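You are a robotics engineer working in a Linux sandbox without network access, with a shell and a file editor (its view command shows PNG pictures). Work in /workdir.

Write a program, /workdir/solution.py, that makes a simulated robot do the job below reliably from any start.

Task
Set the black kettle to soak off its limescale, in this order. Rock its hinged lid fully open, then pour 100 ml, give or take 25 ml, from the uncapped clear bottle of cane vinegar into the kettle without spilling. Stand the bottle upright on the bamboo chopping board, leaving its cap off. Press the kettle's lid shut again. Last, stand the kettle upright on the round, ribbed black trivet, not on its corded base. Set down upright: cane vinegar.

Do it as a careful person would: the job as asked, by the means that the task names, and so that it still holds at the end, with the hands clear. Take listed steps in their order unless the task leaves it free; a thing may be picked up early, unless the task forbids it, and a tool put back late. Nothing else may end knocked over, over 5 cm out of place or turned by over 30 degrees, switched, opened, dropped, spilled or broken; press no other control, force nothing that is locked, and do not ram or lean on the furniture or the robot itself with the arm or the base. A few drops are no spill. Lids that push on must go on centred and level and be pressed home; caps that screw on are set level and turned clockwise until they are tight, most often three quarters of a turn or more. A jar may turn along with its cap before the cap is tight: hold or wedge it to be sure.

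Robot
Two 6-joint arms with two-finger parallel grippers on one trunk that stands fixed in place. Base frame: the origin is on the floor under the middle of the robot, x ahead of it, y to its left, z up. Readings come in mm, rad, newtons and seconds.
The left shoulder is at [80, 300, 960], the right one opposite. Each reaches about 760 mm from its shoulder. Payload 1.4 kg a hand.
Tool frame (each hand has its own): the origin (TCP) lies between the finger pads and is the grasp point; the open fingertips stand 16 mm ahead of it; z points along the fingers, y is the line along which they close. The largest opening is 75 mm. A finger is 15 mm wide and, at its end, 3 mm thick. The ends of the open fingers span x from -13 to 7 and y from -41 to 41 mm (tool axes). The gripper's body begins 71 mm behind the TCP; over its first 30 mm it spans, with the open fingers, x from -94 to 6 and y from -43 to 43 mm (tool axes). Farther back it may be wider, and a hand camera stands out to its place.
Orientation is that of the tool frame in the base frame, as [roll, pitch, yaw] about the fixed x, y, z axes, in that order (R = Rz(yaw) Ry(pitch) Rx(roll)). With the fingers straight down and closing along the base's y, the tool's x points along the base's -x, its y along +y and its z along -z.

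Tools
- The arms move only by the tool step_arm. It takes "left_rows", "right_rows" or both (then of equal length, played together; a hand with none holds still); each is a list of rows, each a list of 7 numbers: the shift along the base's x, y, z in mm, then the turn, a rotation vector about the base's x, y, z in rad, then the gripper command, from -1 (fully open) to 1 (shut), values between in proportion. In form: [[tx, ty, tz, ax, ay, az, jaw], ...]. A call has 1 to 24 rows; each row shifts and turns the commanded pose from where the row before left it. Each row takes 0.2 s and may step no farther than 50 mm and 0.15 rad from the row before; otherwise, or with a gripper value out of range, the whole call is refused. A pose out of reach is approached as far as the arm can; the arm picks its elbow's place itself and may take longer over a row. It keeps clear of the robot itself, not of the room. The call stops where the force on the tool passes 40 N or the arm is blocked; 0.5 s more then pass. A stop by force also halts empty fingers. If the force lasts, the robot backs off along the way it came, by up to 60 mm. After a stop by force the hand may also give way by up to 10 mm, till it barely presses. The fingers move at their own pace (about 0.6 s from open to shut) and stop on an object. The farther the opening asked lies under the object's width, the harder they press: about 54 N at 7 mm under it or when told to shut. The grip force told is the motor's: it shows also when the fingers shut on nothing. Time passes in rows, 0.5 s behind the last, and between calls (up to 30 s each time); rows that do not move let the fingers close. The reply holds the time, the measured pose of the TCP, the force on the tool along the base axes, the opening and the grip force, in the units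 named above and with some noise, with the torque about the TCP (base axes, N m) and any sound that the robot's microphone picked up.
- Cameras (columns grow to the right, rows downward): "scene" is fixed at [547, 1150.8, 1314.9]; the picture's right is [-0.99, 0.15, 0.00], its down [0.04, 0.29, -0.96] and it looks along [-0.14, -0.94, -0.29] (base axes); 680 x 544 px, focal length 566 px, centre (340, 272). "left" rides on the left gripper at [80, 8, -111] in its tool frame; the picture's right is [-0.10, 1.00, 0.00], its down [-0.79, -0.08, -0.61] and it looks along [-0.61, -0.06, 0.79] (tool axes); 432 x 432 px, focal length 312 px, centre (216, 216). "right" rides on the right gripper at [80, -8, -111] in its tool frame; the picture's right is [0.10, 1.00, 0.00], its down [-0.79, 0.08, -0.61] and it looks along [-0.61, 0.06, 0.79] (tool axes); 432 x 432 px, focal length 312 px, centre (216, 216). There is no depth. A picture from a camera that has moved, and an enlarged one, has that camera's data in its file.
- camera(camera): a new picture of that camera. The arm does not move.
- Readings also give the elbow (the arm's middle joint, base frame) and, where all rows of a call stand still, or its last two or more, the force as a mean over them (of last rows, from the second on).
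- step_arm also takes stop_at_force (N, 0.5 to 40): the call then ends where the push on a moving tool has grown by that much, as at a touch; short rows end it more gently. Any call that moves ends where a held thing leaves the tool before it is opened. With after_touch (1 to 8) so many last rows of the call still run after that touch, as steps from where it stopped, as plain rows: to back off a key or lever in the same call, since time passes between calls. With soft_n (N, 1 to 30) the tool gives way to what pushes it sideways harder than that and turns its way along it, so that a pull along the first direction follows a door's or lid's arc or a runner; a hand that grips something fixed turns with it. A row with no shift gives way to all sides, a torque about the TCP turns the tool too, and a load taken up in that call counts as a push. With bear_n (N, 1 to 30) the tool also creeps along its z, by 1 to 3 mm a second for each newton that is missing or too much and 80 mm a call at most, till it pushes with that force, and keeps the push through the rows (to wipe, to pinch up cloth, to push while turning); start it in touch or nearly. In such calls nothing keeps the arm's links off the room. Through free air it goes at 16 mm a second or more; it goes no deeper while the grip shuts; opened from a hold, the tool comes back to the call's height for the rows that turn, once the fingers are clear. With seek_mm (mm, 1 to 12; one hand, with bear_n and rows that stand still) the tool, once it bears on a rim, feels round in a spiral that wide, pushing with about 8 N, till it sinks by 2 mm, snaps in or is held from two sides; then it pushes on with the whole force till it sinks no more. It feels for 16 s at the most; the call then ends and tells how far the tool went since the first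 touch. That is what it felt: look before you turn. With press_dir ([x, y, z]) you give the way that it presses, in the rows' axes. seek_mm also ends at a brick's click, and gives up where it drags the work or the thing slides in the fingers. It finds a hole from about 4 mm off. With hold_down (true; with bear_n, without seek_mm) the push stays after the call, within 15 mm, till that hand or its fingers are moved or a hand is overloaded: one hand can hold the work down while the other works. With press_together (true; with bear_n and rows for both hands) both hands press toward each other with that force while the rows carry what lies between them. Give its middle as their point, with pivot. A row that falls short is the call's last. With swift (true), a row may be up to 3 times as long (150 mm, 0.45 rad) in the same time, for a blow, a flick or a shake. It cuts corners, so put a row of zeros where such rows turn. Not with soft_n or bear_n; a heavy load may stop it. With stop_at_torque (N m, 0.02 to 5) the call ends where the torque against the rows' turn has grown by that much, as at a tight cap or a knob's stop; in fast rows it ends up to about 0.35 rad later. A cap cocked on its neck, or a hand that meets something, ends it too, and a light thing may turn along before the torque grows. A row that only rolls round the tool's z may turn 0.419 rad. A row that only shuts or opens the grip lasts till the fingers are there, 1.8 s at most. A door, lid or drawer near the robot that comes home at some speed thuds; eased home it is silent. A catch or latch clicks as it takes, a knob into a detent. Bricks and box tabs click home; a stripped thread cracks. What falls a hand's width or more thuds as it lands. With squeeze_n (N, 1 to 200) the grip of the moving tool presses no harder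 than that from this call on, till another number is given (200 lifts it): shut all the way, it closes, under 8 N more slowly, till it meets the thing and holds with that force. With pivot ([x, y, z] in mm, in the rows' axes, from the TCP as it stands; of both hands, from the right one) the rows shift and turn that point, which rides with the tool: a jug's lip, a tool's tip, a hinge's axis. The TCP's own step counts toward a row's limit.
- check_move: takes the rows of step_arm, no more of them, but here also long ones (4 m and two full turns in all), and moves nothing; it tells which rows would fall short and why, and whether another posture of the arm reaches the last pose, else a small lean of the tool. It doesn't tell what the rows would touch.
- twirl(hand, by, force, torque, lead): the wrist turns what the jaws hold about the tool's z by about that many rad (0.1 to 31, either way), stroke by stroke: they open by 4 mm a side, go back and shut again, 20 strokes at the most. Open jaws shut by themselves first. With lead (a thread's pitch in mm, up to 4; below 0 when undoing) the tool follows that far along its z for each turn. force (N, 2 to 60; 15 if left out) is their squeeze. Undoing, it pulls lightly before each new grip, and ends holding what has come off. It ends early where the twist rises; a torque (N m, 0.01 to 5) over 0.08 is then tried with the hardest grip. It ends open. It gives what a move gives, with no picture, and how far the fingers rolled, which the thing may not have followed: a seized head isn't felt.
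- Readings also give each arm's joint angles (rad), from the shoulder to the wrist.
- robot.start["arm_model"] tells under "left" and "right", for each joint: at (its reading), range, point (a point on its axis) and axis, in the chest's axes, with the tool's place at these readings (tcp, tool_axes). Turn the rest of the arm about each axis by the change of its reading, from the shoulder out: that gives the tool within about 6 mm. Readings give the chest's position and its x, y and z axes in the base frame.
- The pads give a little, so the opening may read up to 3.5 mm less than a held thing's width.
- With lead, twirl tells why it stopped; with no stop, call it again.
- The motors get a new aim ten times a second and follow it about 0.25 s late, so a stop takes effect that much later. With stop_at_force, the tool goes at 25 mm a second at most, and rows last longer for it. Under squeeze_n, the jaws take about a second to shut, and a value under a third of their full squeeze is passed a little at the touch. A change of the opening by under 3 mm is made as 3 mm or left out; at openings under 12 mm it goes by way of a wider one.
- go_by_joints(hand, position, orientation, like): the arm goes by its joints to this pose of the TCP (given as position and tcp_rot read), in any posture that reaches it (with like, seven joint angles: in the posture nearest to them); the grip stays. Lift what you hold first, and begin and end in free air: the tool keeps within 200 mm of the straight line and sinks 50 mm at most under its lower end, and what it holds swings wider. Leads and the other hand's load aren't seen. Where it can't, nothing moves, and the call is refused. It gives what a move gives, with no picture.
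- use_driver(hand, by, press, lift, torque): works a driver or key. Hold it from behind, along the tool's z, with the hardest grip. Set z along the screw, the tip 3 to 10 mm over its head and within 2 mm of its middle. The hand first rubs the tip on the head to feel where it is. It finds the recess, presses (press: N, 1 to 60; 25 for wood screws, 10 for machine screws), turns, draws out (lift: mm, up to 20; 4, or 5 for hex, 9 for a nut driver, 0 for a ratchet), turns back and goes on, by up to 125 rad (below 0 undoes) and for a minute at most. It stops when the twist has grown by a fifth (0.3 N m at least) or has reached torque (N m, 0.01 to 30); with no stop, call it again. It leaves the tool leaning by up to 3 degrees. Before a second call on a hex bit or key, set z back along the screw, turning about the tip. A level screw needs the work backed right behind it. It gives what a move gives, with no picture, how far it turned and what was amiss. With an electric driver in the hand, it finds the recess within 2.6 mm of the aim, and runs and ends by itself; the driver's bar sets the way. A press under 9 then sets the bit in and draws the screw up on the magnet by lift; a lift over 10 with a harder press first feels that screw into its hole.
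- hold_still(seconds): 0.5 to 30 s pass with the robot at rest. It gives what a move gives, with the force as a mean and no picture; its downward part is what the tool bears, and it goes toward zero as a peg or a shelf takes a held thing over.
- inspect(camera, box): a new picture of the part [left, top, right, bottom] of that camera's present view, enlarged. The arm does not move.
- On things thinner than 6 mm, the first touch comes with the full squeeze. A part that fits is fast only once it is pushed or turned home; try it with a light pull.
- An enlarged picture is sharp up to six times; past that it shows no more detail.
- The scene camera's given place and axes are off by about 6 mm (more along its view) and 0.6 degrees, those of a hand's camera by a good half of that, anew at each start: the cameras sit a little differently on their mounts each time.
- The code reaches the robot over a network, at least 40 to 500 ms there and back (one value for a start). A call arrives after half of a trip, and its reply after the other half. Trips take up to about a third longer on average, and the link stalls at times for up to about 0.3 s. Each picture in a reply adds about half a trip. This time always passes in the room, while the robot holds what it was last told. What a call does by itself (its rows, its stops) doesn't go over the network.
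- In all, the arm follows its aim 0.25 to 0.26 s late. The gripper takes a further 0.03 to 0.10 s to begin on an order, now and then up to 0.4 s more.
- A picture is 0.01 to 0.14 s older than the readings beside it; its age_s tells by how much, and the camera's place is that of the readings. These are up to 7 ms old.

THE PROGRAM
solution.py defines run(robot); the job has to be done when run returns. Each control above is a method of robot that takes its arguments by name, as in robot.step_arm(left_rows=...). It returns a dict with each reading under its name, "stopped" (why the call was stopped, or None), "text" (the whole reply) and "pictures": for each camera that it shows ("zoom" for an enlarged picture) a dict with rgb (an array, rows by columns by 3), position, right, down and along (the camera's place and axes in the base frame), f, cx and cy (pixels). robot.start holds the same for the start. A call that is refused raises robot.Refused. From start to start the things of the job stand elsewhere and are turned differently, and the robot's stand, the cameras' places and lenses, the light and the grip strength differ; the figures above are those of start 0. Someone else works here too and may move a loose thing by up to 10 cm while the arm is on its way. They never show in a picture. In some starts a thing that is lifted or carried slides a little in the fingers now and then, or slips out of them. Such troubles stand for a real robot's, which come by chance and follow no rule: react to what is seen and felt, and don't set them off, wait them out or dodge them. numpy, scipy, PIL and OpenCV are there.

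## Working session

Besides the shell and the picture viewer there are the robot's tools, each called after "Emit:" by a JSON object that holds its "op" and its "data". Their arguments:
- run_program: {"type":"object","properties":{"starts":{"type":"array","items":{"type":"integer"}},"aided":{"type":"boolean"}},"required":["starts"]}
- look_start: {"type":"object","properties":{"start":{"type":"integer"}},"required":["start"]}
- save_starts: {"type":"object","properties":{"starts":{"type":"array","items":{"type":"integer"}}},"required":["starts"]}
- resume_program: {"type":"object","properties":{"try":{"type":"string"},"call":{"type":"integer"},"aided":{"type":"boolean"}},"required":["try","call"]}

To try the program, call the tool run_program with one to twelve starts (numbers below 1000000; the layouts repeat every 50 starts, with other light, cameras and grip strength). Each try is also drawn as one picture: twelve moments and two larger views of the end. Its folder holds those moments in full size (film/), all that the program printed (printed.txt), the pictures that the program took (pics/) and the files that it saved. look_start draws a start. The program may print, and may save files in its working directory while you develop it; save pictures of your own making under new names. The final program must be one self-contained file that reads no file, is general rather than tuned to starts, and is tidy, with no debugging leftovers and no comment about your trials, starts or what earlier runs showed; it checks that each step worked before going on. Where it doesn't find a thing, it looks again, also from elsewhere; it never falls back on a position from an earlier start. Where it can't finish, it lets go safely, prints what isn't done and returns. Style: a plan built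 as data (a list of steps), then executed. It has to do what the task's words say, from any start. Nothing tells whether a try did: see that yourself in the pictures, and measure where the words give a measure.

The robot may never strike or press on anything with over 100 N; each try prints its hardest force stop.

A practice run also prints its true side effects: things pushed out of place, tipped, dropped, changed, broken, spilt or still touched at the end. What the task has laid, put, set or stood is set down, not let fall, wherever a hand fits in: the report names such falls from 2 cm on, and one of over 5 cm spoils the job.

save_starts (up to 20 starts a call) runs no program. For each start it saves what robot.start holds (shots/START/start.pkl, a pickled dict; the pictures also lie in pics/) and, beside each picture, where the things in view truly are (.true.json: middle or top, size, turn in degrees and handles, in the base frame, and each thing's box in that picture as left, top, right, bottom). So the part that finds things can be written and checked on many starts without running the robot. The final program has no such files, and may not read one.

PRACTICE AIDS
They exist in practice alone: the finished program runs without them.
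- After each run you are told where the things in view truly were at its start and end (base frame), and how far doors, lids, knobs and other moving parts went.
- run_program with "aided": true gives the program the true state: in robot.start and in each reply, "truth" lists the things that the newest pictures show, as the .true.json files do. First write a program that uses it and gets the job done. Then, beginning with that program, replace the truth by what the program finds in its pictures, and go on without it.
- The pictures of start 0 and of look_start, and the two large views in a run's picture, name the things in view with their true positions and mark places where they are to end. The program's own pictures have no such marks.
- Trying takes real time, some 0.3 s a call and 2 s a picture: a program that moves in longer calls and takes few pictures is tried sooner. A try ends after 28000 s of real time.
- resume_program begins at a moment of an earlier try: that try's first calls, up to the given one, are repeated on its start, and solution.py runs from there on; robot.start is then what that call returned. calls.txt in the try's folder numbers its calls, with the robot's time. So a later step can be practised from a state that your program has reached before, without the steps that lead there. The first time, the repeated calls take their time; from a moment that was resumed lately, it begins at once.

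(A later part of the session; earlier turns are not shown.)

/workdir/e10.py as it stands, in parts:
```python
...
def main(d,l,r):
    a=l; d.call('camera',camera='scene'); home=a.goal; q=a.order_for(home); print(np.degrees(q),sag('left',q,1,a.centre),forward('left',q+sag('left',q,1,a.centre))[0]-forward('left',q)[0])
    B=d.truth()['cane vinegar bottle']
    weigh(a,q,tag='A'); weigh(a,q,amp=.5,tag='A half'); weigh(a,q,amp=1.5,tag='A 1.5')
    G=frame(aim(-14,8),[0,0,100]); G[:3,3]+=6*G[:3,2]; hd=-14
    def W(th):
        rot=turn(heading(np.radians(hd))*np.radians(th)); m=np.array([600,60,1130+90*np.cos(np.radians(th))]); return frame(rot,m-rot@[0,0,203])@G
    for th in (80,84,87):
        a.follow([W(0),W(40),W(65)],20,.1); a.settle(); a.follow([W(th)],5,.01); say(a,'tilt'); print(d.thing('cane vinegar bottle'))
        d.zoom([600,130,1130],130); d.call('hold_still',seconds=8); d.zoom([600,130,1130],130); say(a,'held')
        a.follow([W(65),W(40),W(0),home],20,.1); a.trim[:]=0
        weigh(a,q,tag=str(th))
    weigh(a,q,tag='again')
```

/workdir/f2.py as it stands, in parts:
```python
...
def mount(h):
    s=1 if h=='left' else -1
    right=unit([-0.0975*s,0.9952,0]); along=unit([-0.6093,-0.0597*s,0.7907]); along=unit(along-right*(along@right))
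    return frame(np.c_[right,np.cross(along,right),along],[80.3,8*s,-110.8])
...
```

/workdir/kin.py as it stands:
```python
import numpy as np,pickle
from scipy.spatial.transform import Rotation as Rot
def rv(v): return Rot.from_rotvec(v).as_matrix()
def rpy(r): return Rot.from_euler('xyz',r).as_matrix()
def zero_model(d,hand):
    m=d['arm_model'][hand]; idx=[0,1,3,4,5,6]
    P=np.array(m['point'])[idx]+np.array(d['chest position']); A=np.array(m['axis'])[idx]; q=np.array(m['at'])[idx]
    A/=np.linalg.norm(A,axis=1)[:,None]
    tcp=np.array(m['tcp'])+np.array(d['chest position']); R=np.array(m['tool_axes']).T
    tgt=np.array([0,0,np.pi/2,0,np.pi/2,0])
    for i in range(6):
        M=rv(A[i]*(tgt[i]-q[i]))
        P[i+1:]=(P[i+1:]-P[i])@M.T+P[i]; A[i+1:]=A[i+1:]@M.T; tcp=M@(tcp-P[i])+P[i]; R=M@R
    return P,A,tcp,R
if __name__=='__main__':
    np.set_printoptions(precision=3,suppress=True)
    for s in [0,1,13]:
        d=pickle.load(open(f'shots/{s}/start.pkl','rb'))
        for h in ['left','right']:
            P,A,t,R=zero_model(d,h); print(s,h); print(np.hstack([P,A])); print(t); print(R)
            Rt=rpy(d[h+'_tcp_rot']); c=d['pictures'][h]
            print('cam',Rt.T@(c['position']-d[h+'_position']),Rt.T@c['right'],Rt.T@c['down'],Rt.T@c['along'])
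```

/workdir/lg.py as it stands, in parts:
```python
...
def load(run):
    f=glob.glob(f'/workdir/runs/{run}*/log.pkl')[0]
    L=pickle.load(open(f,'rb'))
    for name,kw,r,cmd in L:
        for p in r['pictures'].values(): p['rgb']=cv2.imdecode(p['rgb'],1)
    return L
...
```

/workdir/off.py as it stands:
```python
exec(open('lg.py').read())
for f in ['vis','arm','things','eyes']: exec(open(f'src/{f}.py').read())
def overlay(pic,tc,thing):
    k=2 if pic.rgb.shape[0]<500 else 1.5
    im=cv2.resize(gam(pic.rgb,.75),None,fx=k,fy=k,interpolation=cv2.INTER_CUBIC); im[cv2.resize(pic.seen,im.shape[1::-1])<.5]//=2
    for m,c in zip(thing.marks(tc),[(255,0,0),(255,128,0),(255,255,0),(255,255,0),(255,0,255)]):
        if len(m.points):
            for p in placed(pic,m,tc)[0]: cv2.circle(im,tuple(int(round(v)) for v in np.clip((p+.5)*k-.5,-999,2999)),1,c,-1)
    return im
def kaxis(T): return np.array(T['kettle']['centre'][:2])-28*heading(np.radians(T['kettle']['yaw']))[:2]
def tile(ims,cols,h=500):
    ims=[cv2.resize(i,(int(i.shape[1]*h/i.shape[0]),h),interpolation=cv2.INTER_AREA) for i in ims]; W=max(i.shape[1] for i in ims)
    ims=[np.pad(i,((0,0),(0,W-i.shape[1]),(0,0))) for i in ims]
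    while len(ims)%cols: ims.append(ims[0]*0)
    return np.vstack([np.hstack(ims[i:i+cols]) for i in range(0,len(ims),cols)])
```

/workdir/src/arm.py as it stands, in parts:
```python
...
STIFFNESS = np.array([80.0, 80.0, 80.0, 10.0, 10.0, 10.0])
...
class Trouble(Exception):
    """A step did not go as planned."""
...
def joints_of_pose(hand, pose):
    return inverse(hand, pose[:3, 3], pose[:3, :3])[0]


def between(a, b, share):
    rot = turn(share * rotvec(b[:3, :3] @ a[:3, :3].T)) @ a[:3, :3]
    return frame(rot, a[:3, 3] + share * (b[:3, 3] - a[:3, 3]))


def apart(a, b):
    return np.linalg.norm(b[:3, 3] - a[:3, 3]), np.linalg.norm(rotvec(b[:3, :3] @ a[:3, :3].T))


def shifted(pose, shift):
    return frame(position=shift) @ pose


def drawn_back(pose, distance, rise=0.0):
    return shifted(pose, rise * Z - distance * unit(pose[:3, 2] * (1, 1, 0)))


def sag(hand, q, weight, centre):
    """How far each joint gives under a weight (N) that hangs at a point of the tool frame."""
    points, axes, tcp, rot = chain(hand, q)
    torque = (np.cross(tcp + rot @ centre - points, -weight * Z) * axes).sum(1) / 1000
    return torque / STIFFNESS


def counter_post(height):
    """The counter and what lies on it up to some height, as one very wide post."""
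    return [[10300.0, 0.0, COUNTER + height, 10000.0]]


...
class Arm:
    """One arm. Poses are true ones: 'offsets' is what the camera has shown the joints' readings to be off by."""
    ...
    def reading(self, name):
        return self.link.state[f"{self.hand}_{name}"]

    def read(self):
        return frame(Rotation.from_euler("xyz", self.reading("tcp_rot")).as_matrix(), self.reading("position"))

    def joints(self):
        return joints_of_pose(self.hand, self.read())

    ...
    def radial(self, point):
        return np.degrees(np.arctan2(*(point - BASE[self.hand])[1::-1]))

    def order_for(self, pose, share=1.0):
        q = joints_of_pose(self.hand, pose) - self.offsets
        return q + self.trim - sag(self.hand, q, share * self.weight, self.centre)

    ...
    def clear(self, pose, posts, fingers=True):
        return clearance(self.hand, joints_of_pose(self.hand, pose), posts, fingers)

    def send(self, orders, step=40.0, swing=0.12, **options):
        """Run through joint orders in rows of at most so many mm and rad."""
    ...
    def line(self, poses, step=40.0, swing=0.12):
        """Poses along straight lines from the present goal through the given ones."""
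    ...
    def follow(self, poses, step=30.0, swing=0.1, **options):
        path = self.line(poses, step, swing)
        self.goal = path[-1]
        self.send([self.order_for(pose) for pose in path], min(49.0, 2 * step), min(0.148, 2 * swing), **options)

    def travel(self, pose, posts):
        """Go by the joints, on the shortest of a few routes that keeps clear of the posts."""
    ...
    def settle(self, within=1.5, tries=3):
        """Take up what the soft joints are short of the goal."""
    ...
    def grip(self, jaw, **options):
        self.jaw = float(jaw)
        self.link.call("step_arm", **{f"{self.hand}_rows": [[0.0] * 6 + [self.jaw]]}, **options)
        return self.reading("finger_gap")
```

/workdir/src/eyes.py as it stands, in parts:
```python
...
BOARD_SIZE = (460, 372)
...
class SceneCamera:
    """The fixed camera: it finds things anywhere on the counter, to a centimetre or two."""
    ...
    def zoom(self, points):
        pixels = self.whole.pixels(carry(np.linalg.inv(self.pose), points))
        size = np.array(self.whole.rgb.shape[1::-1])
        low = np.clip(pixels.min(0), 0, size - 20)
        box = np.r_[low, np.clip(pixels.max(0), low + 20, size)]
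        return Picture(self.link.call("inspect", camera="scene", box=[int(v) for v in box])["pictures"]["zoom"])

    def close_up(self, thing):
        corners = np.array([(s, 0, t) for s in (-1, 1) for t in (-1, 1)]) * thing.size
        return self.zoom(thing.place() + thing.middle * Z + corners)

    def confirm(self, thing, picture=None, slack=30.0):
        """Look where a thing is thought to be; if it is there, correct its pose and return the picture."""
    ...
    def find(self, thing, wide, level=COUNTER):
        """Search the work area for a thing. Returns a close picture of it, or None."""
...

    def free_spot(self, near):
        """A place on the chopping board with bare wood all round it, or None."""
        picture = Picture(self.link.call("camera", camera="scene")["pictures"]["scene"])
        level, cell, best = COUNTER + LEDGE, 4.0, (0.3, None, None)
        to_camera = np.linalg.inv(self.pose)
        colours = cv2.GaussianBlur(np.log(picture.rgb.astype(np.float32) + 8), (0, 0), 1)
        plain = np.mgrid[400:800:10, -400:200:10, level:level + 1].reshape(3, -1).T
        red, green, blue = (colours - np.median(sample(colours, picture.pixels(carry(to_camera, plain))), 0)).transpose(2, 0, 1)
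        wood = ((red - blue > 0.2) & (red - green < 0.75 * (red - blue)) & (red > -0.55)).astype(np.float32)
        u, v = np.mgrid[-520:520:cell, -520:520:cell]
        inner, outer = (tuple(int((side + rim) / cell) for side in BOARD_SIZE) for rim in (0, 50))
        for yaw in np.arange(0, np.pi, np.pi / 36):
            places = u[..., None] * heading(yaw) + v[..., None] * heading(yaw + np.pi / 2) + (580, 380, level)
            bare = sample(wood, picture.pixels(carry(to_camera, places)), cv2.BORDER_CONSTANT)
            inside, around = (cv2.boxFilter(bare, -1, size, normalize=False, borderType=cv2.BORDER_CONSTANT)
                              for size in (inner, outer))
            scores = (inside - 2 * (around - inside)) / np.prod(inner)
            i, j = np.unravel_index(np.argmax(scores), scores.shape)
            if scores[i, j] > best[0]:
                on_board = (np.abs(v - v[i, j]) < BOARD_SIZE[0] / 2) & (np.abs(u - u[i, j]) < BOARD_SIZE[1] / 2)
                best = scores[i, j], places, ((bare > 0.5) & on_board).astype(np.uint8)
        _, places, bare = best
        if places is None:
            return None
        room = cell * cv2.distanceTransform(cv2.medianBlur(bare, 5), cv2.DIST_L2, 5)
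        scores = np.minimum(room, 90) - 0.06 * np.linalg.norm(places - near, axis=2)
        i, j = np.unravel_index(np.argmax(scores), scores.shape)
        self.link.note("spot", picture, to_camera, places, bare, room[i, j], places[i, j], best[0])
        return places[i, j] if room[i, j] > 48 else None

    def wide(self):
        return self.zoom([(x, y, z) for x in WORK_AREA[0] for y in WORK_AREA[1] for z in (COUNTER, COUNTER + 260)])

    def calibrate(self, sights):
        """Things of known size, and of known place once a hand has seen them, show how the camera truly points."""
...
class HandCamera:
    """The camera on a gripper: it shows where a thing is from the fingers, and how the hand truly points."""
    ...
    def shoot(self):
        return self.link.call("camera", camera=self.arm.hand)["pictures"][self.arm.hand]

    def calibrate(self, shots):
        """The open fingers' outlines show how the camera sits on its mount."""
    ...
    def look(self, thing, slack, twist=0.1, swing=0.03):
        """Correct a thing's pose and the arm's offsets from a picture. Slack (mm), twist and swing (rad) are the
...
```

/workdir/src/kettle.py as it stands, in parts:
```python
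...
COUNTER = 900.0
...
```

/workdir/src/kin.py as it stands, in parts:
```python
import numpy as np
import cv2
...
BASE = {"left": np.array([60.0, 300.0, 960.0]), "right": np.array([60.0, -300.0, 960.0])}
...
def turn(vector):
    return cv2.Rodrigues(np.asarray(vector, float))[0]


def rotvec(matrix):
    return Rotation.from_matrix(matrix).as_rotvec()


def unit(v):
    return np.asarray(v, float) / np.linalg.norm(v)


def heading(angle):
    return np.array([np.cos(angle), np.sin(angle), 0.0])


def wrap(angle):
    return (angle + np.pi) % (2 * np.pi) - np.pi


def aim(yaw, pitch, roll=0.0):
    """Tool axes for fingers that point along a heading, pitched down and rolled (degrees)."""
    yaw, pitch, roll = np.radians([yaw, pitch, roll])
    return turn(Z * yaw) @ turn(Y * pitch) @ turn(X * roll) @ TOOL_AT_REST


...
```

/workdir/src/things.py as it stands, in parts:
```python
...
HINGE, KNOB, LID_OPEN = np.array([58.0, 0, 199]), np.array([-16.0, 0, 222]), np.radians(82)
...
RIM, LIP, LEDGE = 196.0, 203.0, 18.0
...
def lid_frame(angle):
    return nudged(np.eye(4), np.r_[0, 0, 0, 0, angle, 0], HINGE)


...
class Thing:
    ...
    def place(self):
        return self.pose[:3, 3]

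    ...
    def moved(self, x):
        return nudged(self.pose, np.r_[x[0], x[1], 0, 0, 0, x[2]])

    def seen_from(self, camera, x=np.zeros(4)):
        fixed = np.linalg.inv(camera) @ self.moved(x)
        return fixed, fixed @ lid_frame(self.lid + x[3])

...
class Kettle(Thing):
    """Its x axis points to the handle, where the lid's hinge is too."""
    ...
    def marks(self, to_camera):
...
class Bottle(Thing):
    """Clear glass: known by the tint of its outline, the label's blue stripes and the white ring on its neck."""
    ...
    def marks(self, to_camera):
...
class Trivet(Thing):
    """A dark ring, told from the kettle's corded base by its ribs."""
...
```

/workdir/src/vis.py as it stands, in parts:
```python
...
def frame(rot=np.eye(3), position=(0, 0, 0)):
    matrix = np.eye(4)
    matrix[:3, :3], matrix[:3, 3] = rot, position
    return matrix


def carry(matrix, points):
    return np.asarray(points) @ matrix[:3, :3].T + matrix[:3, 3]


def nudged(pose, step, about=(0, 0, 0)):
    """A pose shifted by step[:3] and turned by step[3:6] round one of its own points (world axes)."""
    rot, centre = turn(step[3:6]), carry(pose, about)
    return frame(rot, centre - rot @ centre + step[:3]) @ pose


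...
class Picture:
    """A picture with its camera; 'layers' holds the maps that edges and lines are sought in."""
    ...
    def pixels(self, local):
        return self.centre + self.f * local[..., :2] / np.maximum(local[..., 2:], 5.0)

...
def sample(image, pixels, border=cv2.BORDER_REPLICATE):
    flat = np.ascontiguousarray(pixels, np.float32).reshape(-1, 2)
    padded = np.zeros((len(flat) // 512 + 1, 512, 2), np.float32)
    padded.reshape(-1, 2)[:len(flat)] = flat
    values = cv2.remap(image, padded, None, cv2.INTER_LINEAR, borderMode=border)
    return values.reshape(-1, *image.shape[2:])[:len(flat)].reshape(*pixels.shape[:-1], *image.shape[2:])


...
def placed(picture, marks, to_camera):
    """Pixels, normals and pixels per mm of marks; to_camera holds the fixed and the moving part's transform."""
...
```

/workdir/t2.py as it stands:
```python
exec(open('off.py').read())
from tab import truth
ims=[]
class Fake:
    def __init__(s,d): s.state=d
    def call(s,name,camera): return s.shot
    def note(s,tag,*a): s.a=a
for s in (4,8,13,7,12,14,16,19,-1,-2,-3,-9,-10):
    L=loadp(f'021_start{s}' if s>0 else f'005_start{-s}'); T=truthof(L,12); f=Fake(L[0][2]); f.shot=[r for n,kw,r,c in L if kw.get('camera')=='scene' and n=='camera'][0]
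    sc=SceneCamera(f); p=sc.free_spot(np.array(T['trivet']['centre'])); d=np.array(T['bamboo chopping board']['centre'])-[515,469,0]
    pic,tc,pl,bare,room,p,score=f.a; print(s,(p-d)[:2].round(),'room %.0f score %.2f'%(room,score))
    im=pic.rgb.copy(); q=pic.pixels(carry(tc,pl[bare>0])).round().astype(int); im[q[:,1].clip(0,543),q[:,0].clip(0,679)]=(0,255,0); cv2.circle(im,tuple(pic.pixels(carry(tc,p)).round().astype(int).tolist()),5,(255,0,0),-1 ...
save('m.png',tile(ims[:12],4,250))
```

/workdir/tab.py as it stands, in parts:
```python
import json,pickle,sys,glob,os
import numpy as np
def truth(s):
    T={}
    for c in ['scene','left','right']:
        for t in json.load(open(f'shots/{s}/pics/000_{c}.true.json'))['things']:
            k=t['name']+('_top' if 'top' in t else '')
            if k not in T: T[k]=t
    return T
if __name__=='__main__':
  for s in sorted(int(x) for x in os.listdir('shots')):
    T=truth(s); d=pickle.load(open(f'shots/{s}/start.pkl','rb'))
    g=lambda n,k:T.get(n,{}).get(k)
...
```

View /workdir/v/m.png

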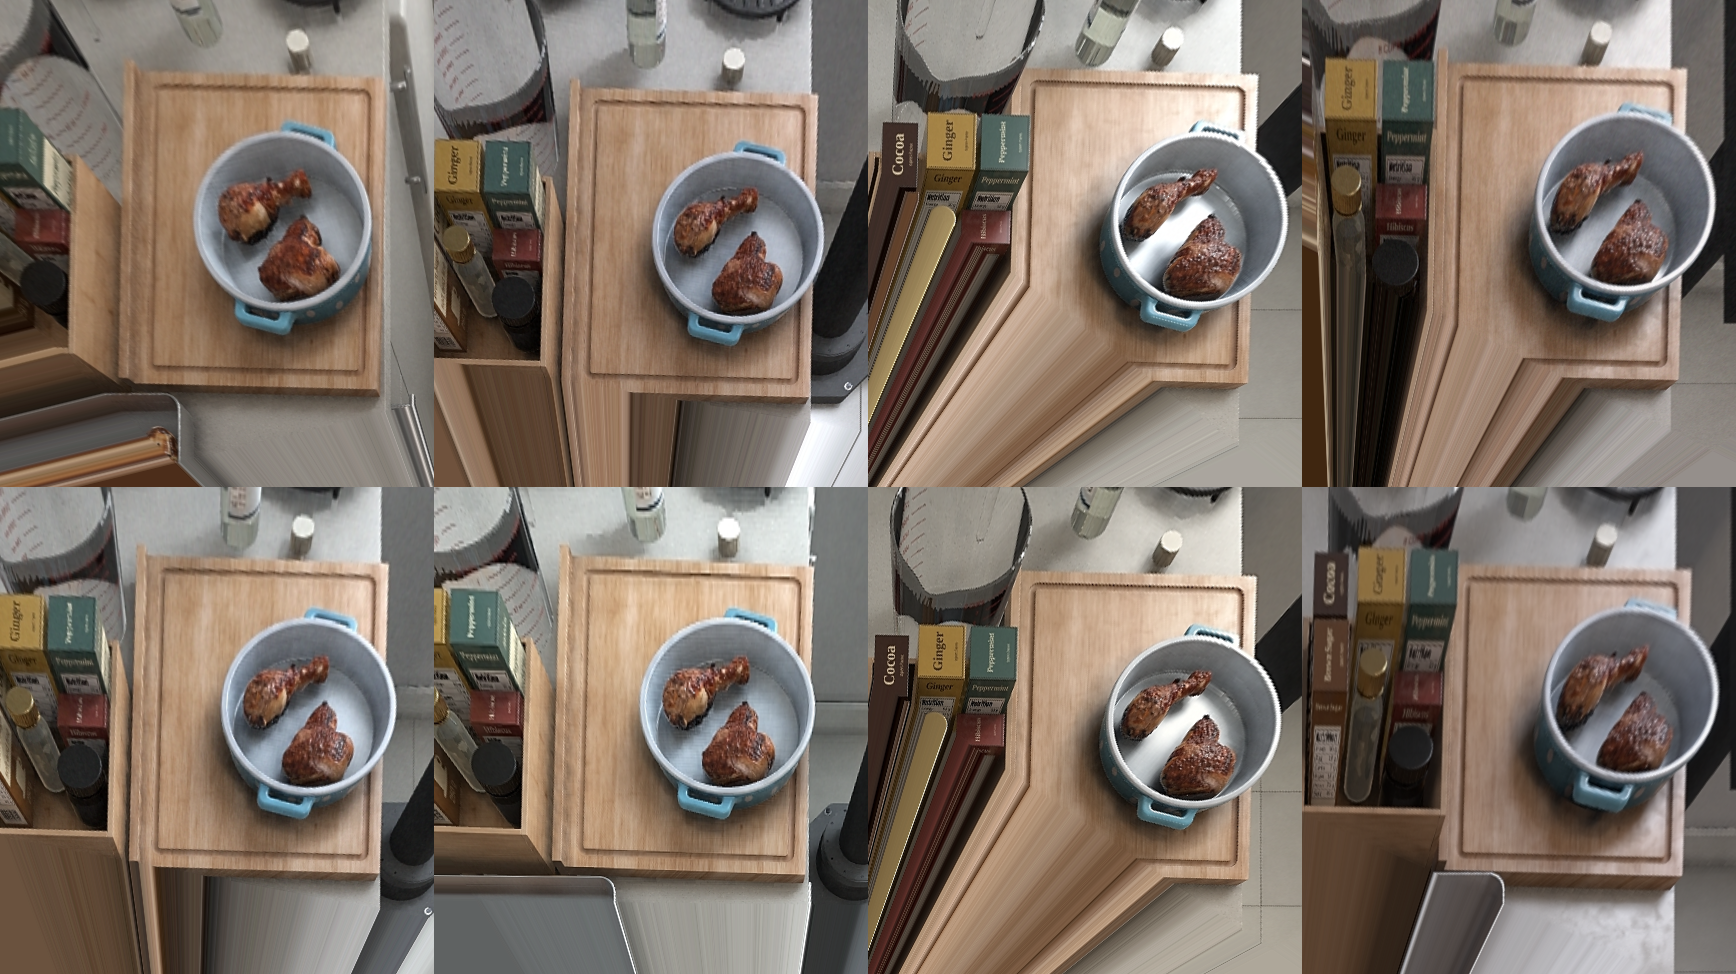

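```bash
cd /workdir && python3 - <<'E'
s=open('/workdir/src/eyes.py').read()
i=s.index('    def free_spot'); j=s.index('    def wide(self)')
s=s[:i]+'''    def free_spot(self, near):
        """A place on the chopping board with bare wood all round it, or None."""
        picture = Picture(self.link.call("camera", camera="scene")["pictures"]["scene"])
        level, cell, best = COUNTER + LEDGE, 4.0, (0.12, None, None)
        to_camera = np.linalg.inv(self.pose)
        colours = cv2.GaussianBlur(np.log(picture.rgb.astype(np.float32) + 8), (0, 0), 1)
        plain = sample(colours, picture.pixels(carry(to_camera, np.mgrid[400:800:10, -400:200:10, level:level + 1].reshape(3, -1).T)))
        red, green, blue = (colours - np.median(plain[plain[:, 1] > np.median(plain[:, 1])], 0)).transpose(2, 0, 1)
        wood = ((red - blue > 0.09) & (red - green > 0.03) & (red > -0.5)).astype(np.float32)
        u, v = np.mgrid[-520:520:cell, -520:520:cell]
        sizes = [tuple(int((side + rim) / cell) | 1 for side in BOARD_SIZE) for rim in (-48, 0, 48)]
        for yaw in np.arange(0, np.pi, np.pi / 60):
            places = u[..., None] * heading(yaw) + v[..., None] * heading(yaw + np.pi / 2) + (580, 380, level)
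            bare = sample(wood, picture.pixels(carry(to_camera, places)), cv2.BORDER_CONSTANT)
            core, whole, wider = (cv2.boxFilter(bare, -1, size, normalize=False, borderType=cv2.BORDER_CONSTANT) for size in sizes)
            scores = (2 * whole - core - wider) / (np.prod(sizes[1]) - np.prod(sizes[0]))
            i, j = np.unravel_index(np.argmax(scores), scores.shape)
            if scores[i, j] > best[0]:
                on_board = (np.abs(v - v[i, j]) < BOARD_SIZE[0] / 2 - 20) & (np.abs(u - u[i, j]) < BOARD_SIZE[1] / 2 - 20)
                best = scores[i, j], places, ((bare > 0.5) & on_board).astype(np.uint8)
        _, places, bare = best
        if places is None:
            return None
        room = cell * cv2.distanceTransform(cv2.medianBlur(bare, 7), cv2.DIST_L2, 5)
        scores = np.minimum(room, 70) - 0.12 * np.linalg.norm(places - near, axis=2)
        i, j = np.unravel_index(np.argmax(scores), scores.shape)
        self.link.note("spot", picture, to_camera, places, bare, room[i, j], places[i, j], best[0])
        return places[i, j] if room[i, j] > 36 else None

'''+s[j:]
open('/workdir/src/eyes.py','w').write(s)
E
python3 t2.py
```

```text
4 [598. 328.] room 70 score 0.66
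8 [614. 312.] room 60 score 0.53
13 [593. 341.] room 71 score 0.54
7 [562. 315.] room 70 score 0.36
12 [588. 307.] room 72 score 0.50
14 [596. 322.] room 71 score 0.55
16 [613. 314.] room 71 score 0.44
19 [594. 327.] room 69 score 0.67
-1 [562. 336.] room 70 score 0.43
-2 [582. 325.] room 72 score 0.42
-3 [588. 291.] room 70 score 0.38
-9 [598. 304.] room 59 score 0.59
-10 [582. 338.] room 70 score 0.39
```

View /workdir/v/m.png

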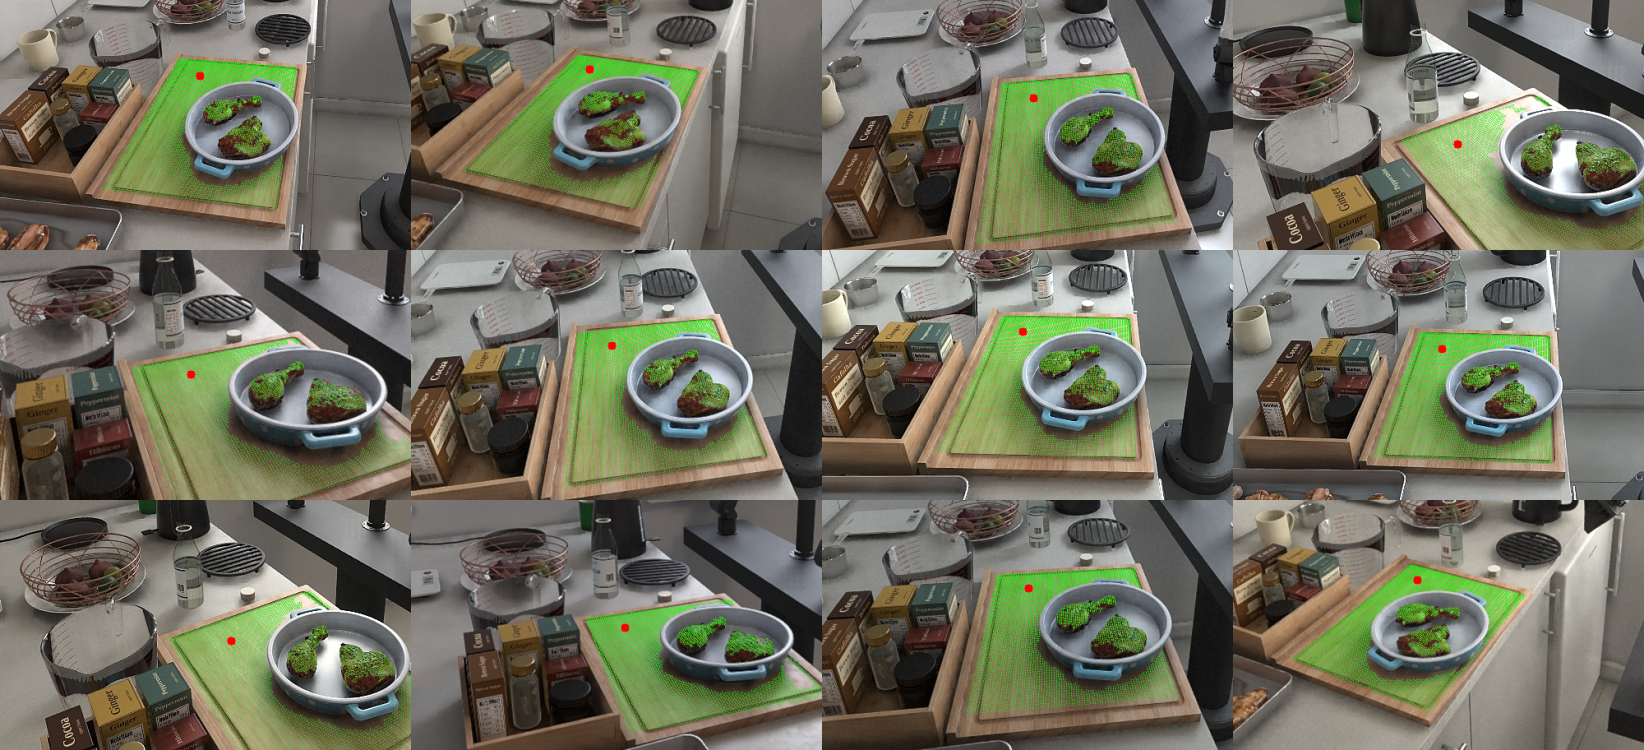

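```bash
cd /workdir && sed -i 's/^import numpy as np$/import itertools\n\nimport numpy as np/' src/kin.py && cat > src/job.py <<'E'


# ---------------------------------------------------------------- the job

REST = {"left": frame(aim(70, 46), (125, 478, 1200)), "right": frame(aim(0, 46), (250, -300, 1200))}
CLUTTER = 100.0
NECK, BELLY, HANDLE_GRIP = 178.0, 100.0, np.array([123.0, 0, 140])
BOTTLE_WEIGHT, KETTLE_WEIGHT = 2.6, 11.8
NEWTONS_PER_ML, WANTED_ML = 0.0098, 100.0
# The weight (N) of bottle and vinegar that stays behind at each tilt (degrees).
TILTS = np.array([72.0, 77, 81, 85, 88, 90, 93, 96])
WEIGHTS = np.array([3.9, 3.5, 3.0, 2.35, 1.85, 1.52, 1.15, 0.95])


def ranked(*choices):
    """All combinations of some lists of choices, those from the fronts of the lists first."""
    combinations = sorted(itertools.product(*map(enumerate, choices)), key=lambda c: sum(rank for rank, _ in c))
    return [[value for _, value in combination] for combination in combinations]


def choose(arm, path_of, options, posts, least, fingers=True):
    """The first path that the arm can follow at some distance from the posts."""
    for option in options:
        path = path_of(*option)
        if all(arm.room(pose) > 0.03 for pose in path) and all(arm.clear(pose, posts, fingers) > least for pose in path):
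            return path
    raise Trouble(f"the {arm.hand} arm has no clear way")


def grip_at(point, yaw, pitch, depth=0.0):
    rot = aim(yaw, pitch)
    return frame(rot, point + depth * rot[:, 2])


def riding(pose, start, end):
    """Where a pose goes that is fixed to something which moves from start to end."""
    return end @ np.linalg.inv(start) @ pose


class Job:
    def __init__(self, link):
        self.link, self.scene = link, SceneCamera(link)
        self.left, self.right = Arm(link, "left"), Arm(link, "right")
        self.eyes = {arm: HandCamera(link, arm) for arm in (self.left, self.right)}
        self.kettle, self.trivet, self.bottle = Kettle(), Trivet(), Bottle()
        self.things = [self.kettle, self.trivet, self.bottle]
        self.scale, self.tare, self.full, self.remaining, self.tilt_error = None, None, None, None, 0.0

    # ---- getting about and looking

    def posts(self, clutter=25.0, without=None):
        return np.vstack([counter_post(clutter)] + [t.posts() for t in self.things if t.pose is not None and t is not without])

    def rest(self, arm):
        if apart(arm.goal, REST[arm.hand])[0] > 40:
            arm.travel(REST[arm.hand], self.posts(CLUTTER))

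    def get_ready(self):
        first_shots = self.link.state["pictures"]
        for arm, eye in self.eyes.items():
            arm.follow([shifted(arm.goal, X * min(0.0, 245 - arm.goal[0, 3]))])
            arm.travel(frame(aim(0, 46), (250, BASE[arm.hand][1], 1200)), self.posts(0))
            eye.calibrate([first_shots[arm.hand], eye.shoot()])
            self.rest(arm)

    def survey(self):
        """Make sure of every thing's place, searching the whole work area for those that are not where they were."""
        wide, sights = None, []
        for thing in self.things:
            picture = self.scene.confirm(thing) if thing.pose is not None else None
            if picture is None:
                wide = wide or self.scene.wide()
                picture = self.scene.find(thing, wide)
                if picture is None:
                    raise Trouble(f"the {thing.name} is not to be seen")
                thing.slack = 40.0
                self.scene.calibrate(sights + [(picture, thing)])
            sights.append((picture, thing))
        self.link.note("survey", sights)

    def view(self, arm, thing, distance, elevation):
        """Look at the whole of a thing with a hand's camera."""
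        target = thing.place() + thing.middle * Z

        def path_of(aside, lower, farther):
            yaw, down = arm.radial(target) + aside, elevation - lower
            eye = target - (distance + farther) * aim(yaw, down)[:, 2]
            return [frame(aim(yaw, down + 38), eye) @ frame(position=-self.eyes[arm].mount[:3, 3])]

        options = ranked((0, 10, -10, 20, -20), (0, 6, -6, 12, -12, 18), (0, 30, -30, 60, 90, 130))
        arm.travel(choose(arm, path_of, options, self.posts(60), 30)[0], self.posts(CLUTTER))
        self.eyes[arm].look(thing, 12.0, 0.15)

    def reach(self, arm, thing, grip, stops):
        """Bring the open fingers to a grip, looking at the thing from each stop (distance back, rise) on the way."""
        held = np.linalg.inv(thing.pose) @ grip
        for k, stop in enumerate(stops):
            pose = drawn_back(thing.pose @ held, *stop)
            if k:
                arm.follow([pose], 15)
            else:
                arm.travel(pose, self.posts(CLUTTER))
            arm.settle(2.0 if k else 5.0)
            self.eyes[arm].look(thing, 4.0 if k else 7.0, 0.03)
        arm.follow([thing.pose @ held], 10)
        arm.settle(1.2)

    def pinch(self, arm, squeeze, least, most):
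        gap = arm.grip(1, squeeze_n=squeeze)
        self.link.note("pinch", arm)
        if not least < gap < most:
            raise Trouble(f"the {arm.hand} fingers closed to {gap:.0f} mm")

    def let_go(self, arm, back, rise):
        arm.weight = 0.0
        arm.grip(-1)
        arm.goal, arm.trim = arm.pose(), np.zeros(6)
        arm.follow([drawn_back(arm.goal, 0.4 * back, rise), drawn_back(arm.goal, back, rise)], 15)

    # ---- the kettle and its lid

    def kettle_errand(self):
        """The turn and the shift that would put the kettle's handle on the side away from the trivet, a short way from it."""
        away = self.kettle.place() - self.trivet.place()
        shift = away * (225 / np.linalg.norm(away) - 1)
        return wrap(np.radians(self.right.radial(self.kettle.place() + shift) - 90) - self.kettle.yaw()), shift

    def turn_kettle(self):
        """Turn the kettle on its foot, by the knob of its shut lid, till the right hand can work lid and handle."""
        arm, kettle = self.right, self.kettle
        self.view(arm, kettle, 340, 25)
        for _ in range(6):
            angle, shift = self.kettle_errand()
            if abs(angle) < 0.2:
                return
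            stroke = angle / np.ceil(abs(angle) / 1.35)
            shift *= min(1.0, 30 * abs(stroke) / np.linalg.norm(shift))

            def path_of(pitch, aside, share):
                knob = carry(kettle.pose, KNOB)
                grip = grip_at(knob, arm.radial(knob) - np.degrees(share * stroke) / 2 + aside, pitch, -5)
                steps = [np.r_[shift[:2], 1.05 * stroke] * share * t for t in np.linspace(0, 1, 13)]
                path = [riding(grip, kettle.pose, kettle.moved(step)) for step in steps]
                return [drawn_back(grip, 80, 25), *path, drawn_back(path[-1], 60, 25)]

            options = [[*option, share] for share in (1, 0.7, 0.45)
                       for option in ranked((34, 38, 42, 30, 46), (0, 8, -8, 16, -16, 24, -24))]
            _, grip, *path, _ = choose(arm, path_of, options, self.fixed_posts(), 8, fingers=False)
            planned = kettle.pose
            self.reach(arm, kettle, grip, [(80, 25), (12, 8)])
            self.pinch(arm, 200, 17, 28)
            arm.follow([riding(pose, planned, kettle.pose) for pose in path], 8, 0.06)
            kettle.pose = kettle.pose @ np.linalg.inv(planned) @ riding(planned, grip, between(path[-2], path[-1], 0.3))
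            self.let_go(arm, 60, 25)
            self.eyes[arm].look(kettle, 10.0, 0.15)
        raise Trouble("the kettle does not turn")

    def fixed_posts(self):
        return self.posts()

    def swing_lid(self, angle):
        """Take the lid by its knob and lead it round its hinge."""
        arm, kettle = self.right, self.kettle
        back = kettle.pose @ lid_frame(kettle.lid)

        def path_of(pitch, aside):
            grip = grip_at(KNOB, 90 + aside, pitch, -4)
            count = int(abs(angle - kettle.lid) / 0.07) + 2
            path = [kettle.pose @ lid_frame(a) @ grip for a in np.linspace(kettle.lid, angle, count)]
            return [drawn_back(path[0], 80, 25), *path, drawn_back(path[-1], 70, 10)]

        shut = self.kettle.lid
        kettle.lid = 0.0
        posts = self.posts()
        kettle.lid = shut
        _, grip, *path, _ = choose(arm, path_of, ranked((30, 34, 26, 38, 42), (0, 8, -8, 16, -16, 24, -24)), posts, 5, fingers=False)
        planned = kettle.pose
        self.reach(arm, kettle, grip, [(80, 25), (12, 8)] if angle > 0.5 else [(80, 10), (15, 0)])
        self.pinch(arm, 25, 8, 28)
        arm.follow([riding(pose, planned, kettle.pose) for pose in path], 8, 0.07)

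    def read_lid(self):
        """See from the right hand how far the lid stands open."""
        kettle, eye = self.kettle, self.eyes[self.right]
        guesses = [(0, 0, 0, lid - kettle.lid) for lid in np.linspace(0, LID_OPEN, 15)]
        picture = self.scene.close_up(kettle)
        eye.look(kettle, 6.0, 0.05, 0.1)
        return kettle.lid

    def open_lid(self):
        self.swing_lid(LID_OPEN + 0.07)
        self.kettle.lid = LID_OPEN
        self.let_go(self.right, 70, 10)
        if self.read_lid() < LID_OPEN - 0.1:
            raise Trouble("the lid is not fully open")

    def shut_lid(self):
        arm = self.right
        self.view(arm, self.kettle, 360, 20)
        self.swing_lid(0.0)
        self.kettle.lid = 0.0
        down = arm.goal
        arm.follow([shifted(down, -35 * Z)], 8)
        arm.follow([down], 15)
        self.let_go(arm, 70, 25)
        if self.read_lid() > 0.06:
            raise Trouble("the lid is not shut")

    # ---- the bottle

    def lift(self, arm, thing, weight, height):
        """Take up a gripped thing's weight and raise it."""
        arm.weight, arm.centre = weight, carry(np.linalg.inv(arm.goal), thing.place() + 0.5 * thing.middle * Z)
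        arm.send([arm.order_for(arm.goal, share) for share in (0.25, 0.5, 0.75, 1)], 10, 0.04)
        gap = arm.reading("finger_gap")
        for rise in (20, height - 20):
            arm.follow([shifted(arm.goal, rise * Z)], 8)
            if abs(arm.reading("finger_gap") - gap) > 5:
                raise Trouble(f"the {thing.name} slipped from the fingers")
        arm.settle(4.0, 2)

    def set_down(self, arm, pose):
        """Lower what is held from above a pose till its weight rests on what is under it."""
        arm.follow([shifted(pose, 14 * Z)], 10)
        arm.settle(3.0)
        path = arm.line([shifted(pose, -10 * Z)], 3.0)
        arm.goal = pose
        arm.send([arm.order_for(p, 1 - (k + 1) / len(path)) for k, p in enumerate(path)], 10, 0.04)
        self.link.note("down", arm)
        if arm.pose()[2, 3] - pose[2, 3] > 25:
            raise Trouble("something is in the way")

    def carry_bottle(self, target):
        """With the left hand, take the bottle by its neck and stand it at a place."""
        arm, bottle = self.left, self.bottle
        self.view(arm, bottle, 290, 15)
        neck, level = bottle.place() + NECK * Z, COUNTER + LEDGE + 24

        def path_of(pitch, aside):
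            grip = grip_at(neck, arm.radial(neck) + aside, pitch)
            end = grip_at(target + NECK * Z, arm.radial(target) + aside, pitch)
            high = [shifted(pose, Z * (level + NECK - pose[2, 3])) for pose in (grip, end)]
            return [drawn_back(grip, 90, 15), grip, high[0], between(*high, 0.5), high[1], end, drawn_back(end, 90, 15)]

        options = ranked((12, 8, 16, 4, 20, 0, 25, -4, 30, -8), (0, 10, -10, 20, -20))
        _, grip, raised, _, over, end, _ = choose(arm, path_of, options, self.posts(20, bottle), 15)
        self.reach(arm, bottle, grip, [(90, 15), (30, 0)])
        self.pinch(arm, 30, 20, 32)
        self.lift(arm, bottle, self.remaining or BOTTLE_WEIGHT, raised[2, 3] - grip[2, 3])
        arm.follow([over], 18)
        self.set_down(arm, end)
        bottle.pose = frame(position=(*arm.pose()[:2, 3], target[2]))
        self.let_go(arm, 90, 15)
        self.eyes[arm].look(bottle, 6.0)
        self.rest(arm)

    def bottle_to_trivet(self):
        self.rest(self.right)
        self.carry_bottle(self.trivet.place() + LEDGE * Z)

    def bottle_to_board(self):
        spot = self.scene.free_spot(self.trivet.place())
        if spot is None:
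            raise Trouble("no free place on the board is to be seen")
        self.carry_bottle(spot)

    # ---- pouring

    def belly_grip(self, foot):
        arm = self.right

        def path_of(pitch, aside):
            grip = grip_at(foot + BELLY * Z, arm.radial(foot) + aside, pitch, 2)
            return [drawn_back(grip, 100, 15), grip, shifted(grip, 90 * Z)]

        return choose(arm, path_of, ranked((16, 19, 22, 25, 28), (0, -8, 8, -16, 16, -24, 24)), self.posts(18, self.bottle), 15)[1]

    def weigh(self, pairs):
        """The load on the right hand (N, but for a constant), from how far its soft joints give.
        Coming to the same place from above and from below cancels their friction."""
        arm = self.right
        arm.follow([self.scale], 20)
        arm.trim = np.zeros(6)
        order, dither, gives = arm.order_for(self.scale), np.array([0, 0.03, 0.03, 0.06, 0, 0]), []
        forces = []
        for side in [-1] + [1, -1] * pairs:
            arm.send([order + side * share * dither for share in (0.6, 1, 0.75, 0.5, 0.25, 0, 0)], 49, 0.148)
            gives.append(arm.joints() - order)
            forces.append(arm.reading("force")[2])
        per_newton = sag("right", joints_of_pose("right", self.scale), 1.0, np.zeros(3))
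        self.link.note("weigh", np.array(gives[1:]), per_newton, forces[1:])
        trust = STIFFNESS * per_newton * (0, 1, 1, 1, 0, 0)
        return np.mean(gives[1:], 0) @ trust / (per_newton @ trust)

    def weigh_empty_hand(self):
        arm = self.right
        self.view(arm, self.trivet, 330, 30)
        self.scale = shifted(self.belly_grip(self.trivet.place() + LEDGE * Z), 60 * Z)
        arm.travel(self.scale, self.posts(CLUTTER))
        self.tare = self.weigh(4)
        self.rest(arm)

    def tip(self, held, tilt):
        """Tip the bottle over the kettle's mouth, let it run till it stops, and right it. Returns the tilt reached."""
        arm, kettle = self.right, self.kettle
        upright = self.scale @ held

        def pose_at(degrees, yaw):
            a, along = np.radians(degrees), heading(np.radians(yaw))
            rot = turn(along * a) @ turn(Z * (np.radians(yaw) - np.arctan2(*self.scale[1::-1, 2]))) @ upright[:3, :3]
            height = max(60, 67 / np.tan(a) + 29 / np.sin(a) + 28)
            lip = kettle.place() + (RIM + height) * Z - 20 * np.cross(along, Z)
            return frame(rot, lip - rot @ (LIP * Z)) @ np.linalg.inv(held)

        def path_of(aside):
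            yaw = np.degrees(kettle.yaw()) + 90 + aside
            poses = [pose_at(a, yaw) for a in (55, 62, 68, tilt - 6, tilt - 3, tilt)]
            middle = between(self.scale, poses[0], 0.4)
            return [shifted(middle, Z * (poses[0][2, 3] - middle[2, 3])), *poses]

        *lead, near, last = choose(arm, path_of, ranked((0, 8, -8, 16, -16, 24, -24)), self.posts(without=self.bottle), 5, fingers=False)
        arm.follow(lead[:4], 20, 0.09)
        arm.settle(3.0)
        arm.follow([lead[4], near], 6, 0.012)

        def short():
            return tilt - np.degrees(np.arccos((arm.pose() @ held)[2, 2]))

        axis = unit(np.cross(Z, (last @ held)[:3, 2]))
        extra = short() - 3
        arm.follow([nudged(last, np.r_[0, 0, 0, axis * np.radians(extra)])], 4, 0.007)
        self.link.call("hold_still", seconds=7)
        self.link.note("tip", arm, held, tilt, short())
        reached = tilt - short()
        arm.follow(lead[3::-1], 20, 0.07)
        arm.trim = np.zeros(6)
        return reached

    def pour(self):
        arm, bottle = self.right, self.bottle
        self.view(arm, bottle, 290, 15)
        self.reach(arm, bottle, self.belly_grip(bottle.place()), [(100, 15), (50, 0)])
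        self.pinch(arm, 28, 50, 61)
        home = arm.goal
        held = np.linalg.inv(arm.pose()) @ bottle.pose
        self.lift(arm, bottle, self.remaining or BOTTLE_WEIGHT, 50)
        if self.full is None:
            self.full = self.remaining = self.weigh(5) - self.tare
        target = self.full - WANTED_ML * NEWTONS_PER_ML
        for attempt in range(7):
            missing = (self.remaining - target) / NEWTONS_PER_ML
            if missing < 10:
                break
            arm.weight = self.remaining
            wish = target + NEWTONS_PER_ML * (25 if missing > 85 else 0.1 * missing)
            reached = self.tip(held, np.interp(-wish, -WEIGHTS, TILTS) + self.tilt_error)
            arm.weight = wish
            before, self.remaining = self.remaining, self.weigh(4) - self.tare
            self.tilt_error = reached - np.interp(-self.remaining, -WEIGHTS, TILTS)
            self.link.note("poured", self.full, self.remaining, reached, self.tilt_error)
        arm.follow([shifted(home, 40 * Z)], 20)
        self.set_down(arm, home)
        self.let_go(arm, 100, 15)
        self.eyes[arm].look(bottle, 6.0)
        self.rest(arm)

    # ---- the kettle onto the trivet

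    def kettle_to_trivet(self):
        arm, kettle = self.right, self.kettle
        self.view(arm, kettle, 340, 25)
        target = self.trivet.place() + LEDGE * Z

        def path_of(pitch, aside, spin):
            grip = kettle.pose @ grip_at(HANDLE_GRIP, 90 + aside, pitch, 8)
            end = nudged(kettle.pose, np.r_[target - kettle.place(), 0, 0, np.radians(spin)])
            down = riding(grip, kettle.pose, end)
            return [drawn_back(grip, 80, 15), grip, shifted(grip, 130 * Z), shifted(down, 130 * Z), down, drawn_back(down, 80, 15)]

        turning = arm.radial(target) - arm.radial(kettle.place())
        options = ranked((28, 32, 24, 36), (0, -6, 6), turning + np.array([-15, 0, -30, 15]))
        _, grip, _, _, down, _ = choose(arm, path_of, options, self.posts(40, kettle), 15)
        planned = kettle.pose
        arm.grip(-0.4)
        self.reach(arm, kettle, grip, [(80, 15), (40, 5)])
        self.pinch(arm, 200, 15, 30)
        grip = arm.goal
        arm.weight, arm.centre = KETTLE_WEIGHT, carry(np.linalg.inv(grip) @ kettle.pose, (8, 0, 80))
        high = [shifted(grip, 48 * Z), shifted(down, 30 * Z)]
        first = between(*high, 35 / apart(*high)[0])
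        arm.send([arm.order_for(grip, s) for s in np.linspace(0.1, 1, 10)]
                 + [arm.order_for(shifted(grip, h * Z)) for h in np.linspace(8, 48, 6)] + [arm.order_for(first)], 49, 0.148)
        arm.goal = first
        self.link.note("carry", arm)
        arm.trim = arm.trim + 0.8 * (joints_of_pose("right", first) - arm.offsets - arm.joints()) * (0, 1, 1, 1, 1, 1)
        across = [arm.order_for(between(first, high[1], t)) for t in np.linspace(0.08, 1, 10)]
        sink = [arm.order_for(shifted(down, h * Z)) for h in (30, 22, 14, 6)]
        rest = [arm.order_for(down, s) for s in (0.92, 0.83, 0.72, 0.6, 0.45, 0.3, 0.15, 0)]
        arm.goal = down
        arm.send(across + sink + rest, 49, 0.148)
        self.link.note("carry", arm)
        kettle.pose = riding(kettle.pose, grip, down)
        self.let_go(arm, 80, 15)
        self.eyes[arm].look(kettle, 10.0)
        self.rest(arm)
E
cat > src/dev4.py <<'E'

import pickle, traceback
def kaxis(T): return np.array(T['kettle']['centre'][:2])-28*heading(np.radians(T['kettle']['yaw']))[:2]
class Link:
    def __init__(s, robot):
        s.robot = robot; s.state = robot.start; s.log = [('start', {}, dict(robot.start), {})]; s.n = 0; s.ims = []; s.job=None; s.aided='truth' in robot.start and robot.start['truth'] is not None
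    def call(s, name, **kw):
        r = getattr(s.robot, name)(**kw); s.n += 1
        if 'left_position' in r: s.state = r
        if r.get('stopped') or 'out of reach' in r['text']: print('  !!', s.n, r.get('stopped') or 'out of reach')
        if 'heard' in r['text']: print('  heard', s.n, [l for l in r['text'].split('\n') if 'heard' in l])
        s.log.append((name, kw, dict(r), {}))
        return r
    def mark(s, tag=''):
        j=s.job; st={'job':{k:v for k,v in j.__dict__.items() if k not in ('link','scene','left','right','eyes','kettle','trivet','bottle','things')}}
        for k in ('left','right','kettle','trivet','bottle'): st[k]={a:b for a,b in getattr(j,k).__dict__.items() if a not in ('link','body','cover','parts')}
        for a,e in j.eyes.items(): st['eye'+a.hand]={k:v for k,v in e.__dict__.items() if k not in ('link','arm')}
        st['scene']={'pose':j.scene.pose}; w=dict(s.first); w['rgb']=w['rgb'].shape; st['whole']=w
        s.log[-1][3]['state']=pickle.dumps(st); print('MARK', s.n, 't', s.state['t'], tag)
    def save(s):
        out = []
        for name, kw, r, cmd in s.log:
            r = dict(r); r['pictures'] = {c: {k: (cv2.imencode('.png', v)[1] if k == 'rgb' else v) for k, v in p.items()} for c, p in (r.get('pictures') or {}).items()}
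            out.append((name, kw, r, cmd))
        pickle.dump(out, open('log.pkl', 'wb'))
    def truth(s):
        T = {}
        for _, _, r, _ in s.log:
            for x in r.get('truth') or []: T[x['name'] + ('_top' if 'top' in x else '')] = x
        return T
    def err(s,t):
        T=s.truth(); k={'bottle':'cane vinegar bottle'}.get(t.name,t.name)
        if k not in T: return ''
        c=kaxis(T) if k=='kettle' else T[k]['centre'][:2]
        return f"err {(t.place()[:2]-c).round()} tilt {T[k]['tilt']}"+(' yaw %.0f lid %.0f/%s'%(np.degrees(wrap(t.yaw()-np.radians(T[k]['yaw']))),np.degrees(t.lid),T.get('kettle lid',{}).get('now')) if k=='kettle' else '')
    def overlay(s,pic,tc,thing):
        im=cv2.resize((255*(pic.rgb/255.)**.75).astype(np.uint8),None,fx=1.5,fy=1.5,interpolation=cv2.INTER_CUBIC)
        for m,c in zip(thing.marks(tc),[(255,0,0),(255,128,0),(255,255,0),(255,255,0),(255,0,255)]):
            if len(m.points):
                for p in placed(pic,m,tc)[0]: cv2.circle(im,tuple(int(round(v)) for v in np.clip((p+.5)*1.5-.5,-999,2999)),1,c,-1)
        cv2.imwrite('o%03d_%s.jpg'%(s.n,thing.name),im[:,:,::-1])
    def peek(s,P,half=150):
        s.job.scene.zoom(np.asarray(P)+np.array([(a,0,b) for a in (-1,1) for b in (-1,1)])*half)
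    def note(s,tag,*a):
        if tag=='look':
            pic,tc,t,x,share=a; s.overlay(pic,tc,t); old=t.pose,t.lid
            print('   look',s.n,t.name,'share %.2f'%share,'x',x.round(1),s.err(t))
        elif tag=='survey':
            for p,t in a[0]: print('   survey',t.name,'%.2f'%t.share,t.place().round(),s.err(t)); s.overlay(p,t.seen_from(s.job.scene.pose),t)
        elif tag in ('pinch','down','carry'):
            say(a[0],tag)
            if PEEK: s.peek(a[0].pose()[:3,3]-(0 if tag=='pinch' else 50)*Z,100 if tag=='pinch' else 190); print('     ',*[t.name+' '+s.err(t) for t in (s.job.kettle,s.job.bottle)])
        elif tag=='weigh':
            g,pn,F=a; W=(g[:,1:4]/pn[1:4]); m=(W[0::2]+W[1::2])/2
            print('   weigh',s.n,'joints',m.mean(0),'sd',m.std(0,ddof=1),'band',(W[0::2]-W[1::2]).mean(0)/2,'F %.2f'%np.mean(F))
        elif tag=='tip':
            arm,held,tilt,short=a; say(arm,'tip %.1f short %.2f'%(tilt,short))
            if PEEK: s.peek(s.job.kettle.place()+Z*230,170); print('     true',s.truth().get('cane vinegar bottle'),carry(arm.pose()@held,101.5*Z))
        elif tag=='spot': print('   spot',a[-2].round(),'room %.0f score %.2f'%(a[-3],a[-1]))
        else: print('  ',tag,*[np.round(v,3) if isinstance(v,(float,np.ndarray)) else v for v in a])
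def say(a, tag=''):
    e = a.pose(); g = a.goal
    print('  ',a.link.n, tag, 't', a.link.state['t'], 'p', e[:3, 3].round(), 'off', (e - g)[:3, 3].round(1), np.degrees(rotvec(e[:3, :3] @ g[:3, :3].T)).round(1), 'lag %.0f' % apart(a.read(), a.order)[0], 'gap', a.reading('finger_gap'),'ofs',np.degrees(a.offsets).round(1))
PEEK=True
def run(robot):
    np.set_printoptions(precision=2, suppress=True, linewidth=220)
    d = Link(robot); st=pickle.loads(STATE) if 'STATE' in globals() else None
    if st: w=st['whole']; w['rgb']=np.zeros(w['rgb'],np.uint8); d.state=dict(d.state,pictures={'scene':w})
    d.first=d.state['pictures']['scene']; j=d.job=Job(d)
    if st:
        j.__dict__.update(st['job']); j.scene.__dict__.update(st['scene'])
        for k in ('left','right','kettle','trivet','bottle'): getattr(j,k).__dict__.update(st[k])
        for a,e in j.eyes.items(): e.__dict__.update(st['eye'+a.hand])
    try: main(d, j)
    except Exception: traceback.print_exc(file=__import__('sys').stdout)
    finally: d.save()
E
cat > mk.sh <<'E'
#!/bin/bash
cat src/kin.py src/vis.py src/arm.py src/things.py src/eyes.py src/job.py src/dev4.py "$@" > solution.py
E
cat > res.py <<'E'
import pickle,sys
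L=pickle.load(open(f'/workdir/runs/{sys.argv[1]}/log.pkl','rb'))
print('STATE=',repr(L[int(sys.argv[2])][3]['state']))
E
cat > m1.py <<'E'
def main(d,j):
    for step in ('get_ready','survey','turn_kettle','open_lid','weigh_empty_hand','bottle_to_trivet','pour','bottle_to_board','shut_lid','kettle_to_trivet'):
        getattr(j,step)(); d.mark(step)
E
./mk.sh m1.py; python3 -c "import ast;ast.parse(open('solution.py').read())"
```

```text
(no output)
```

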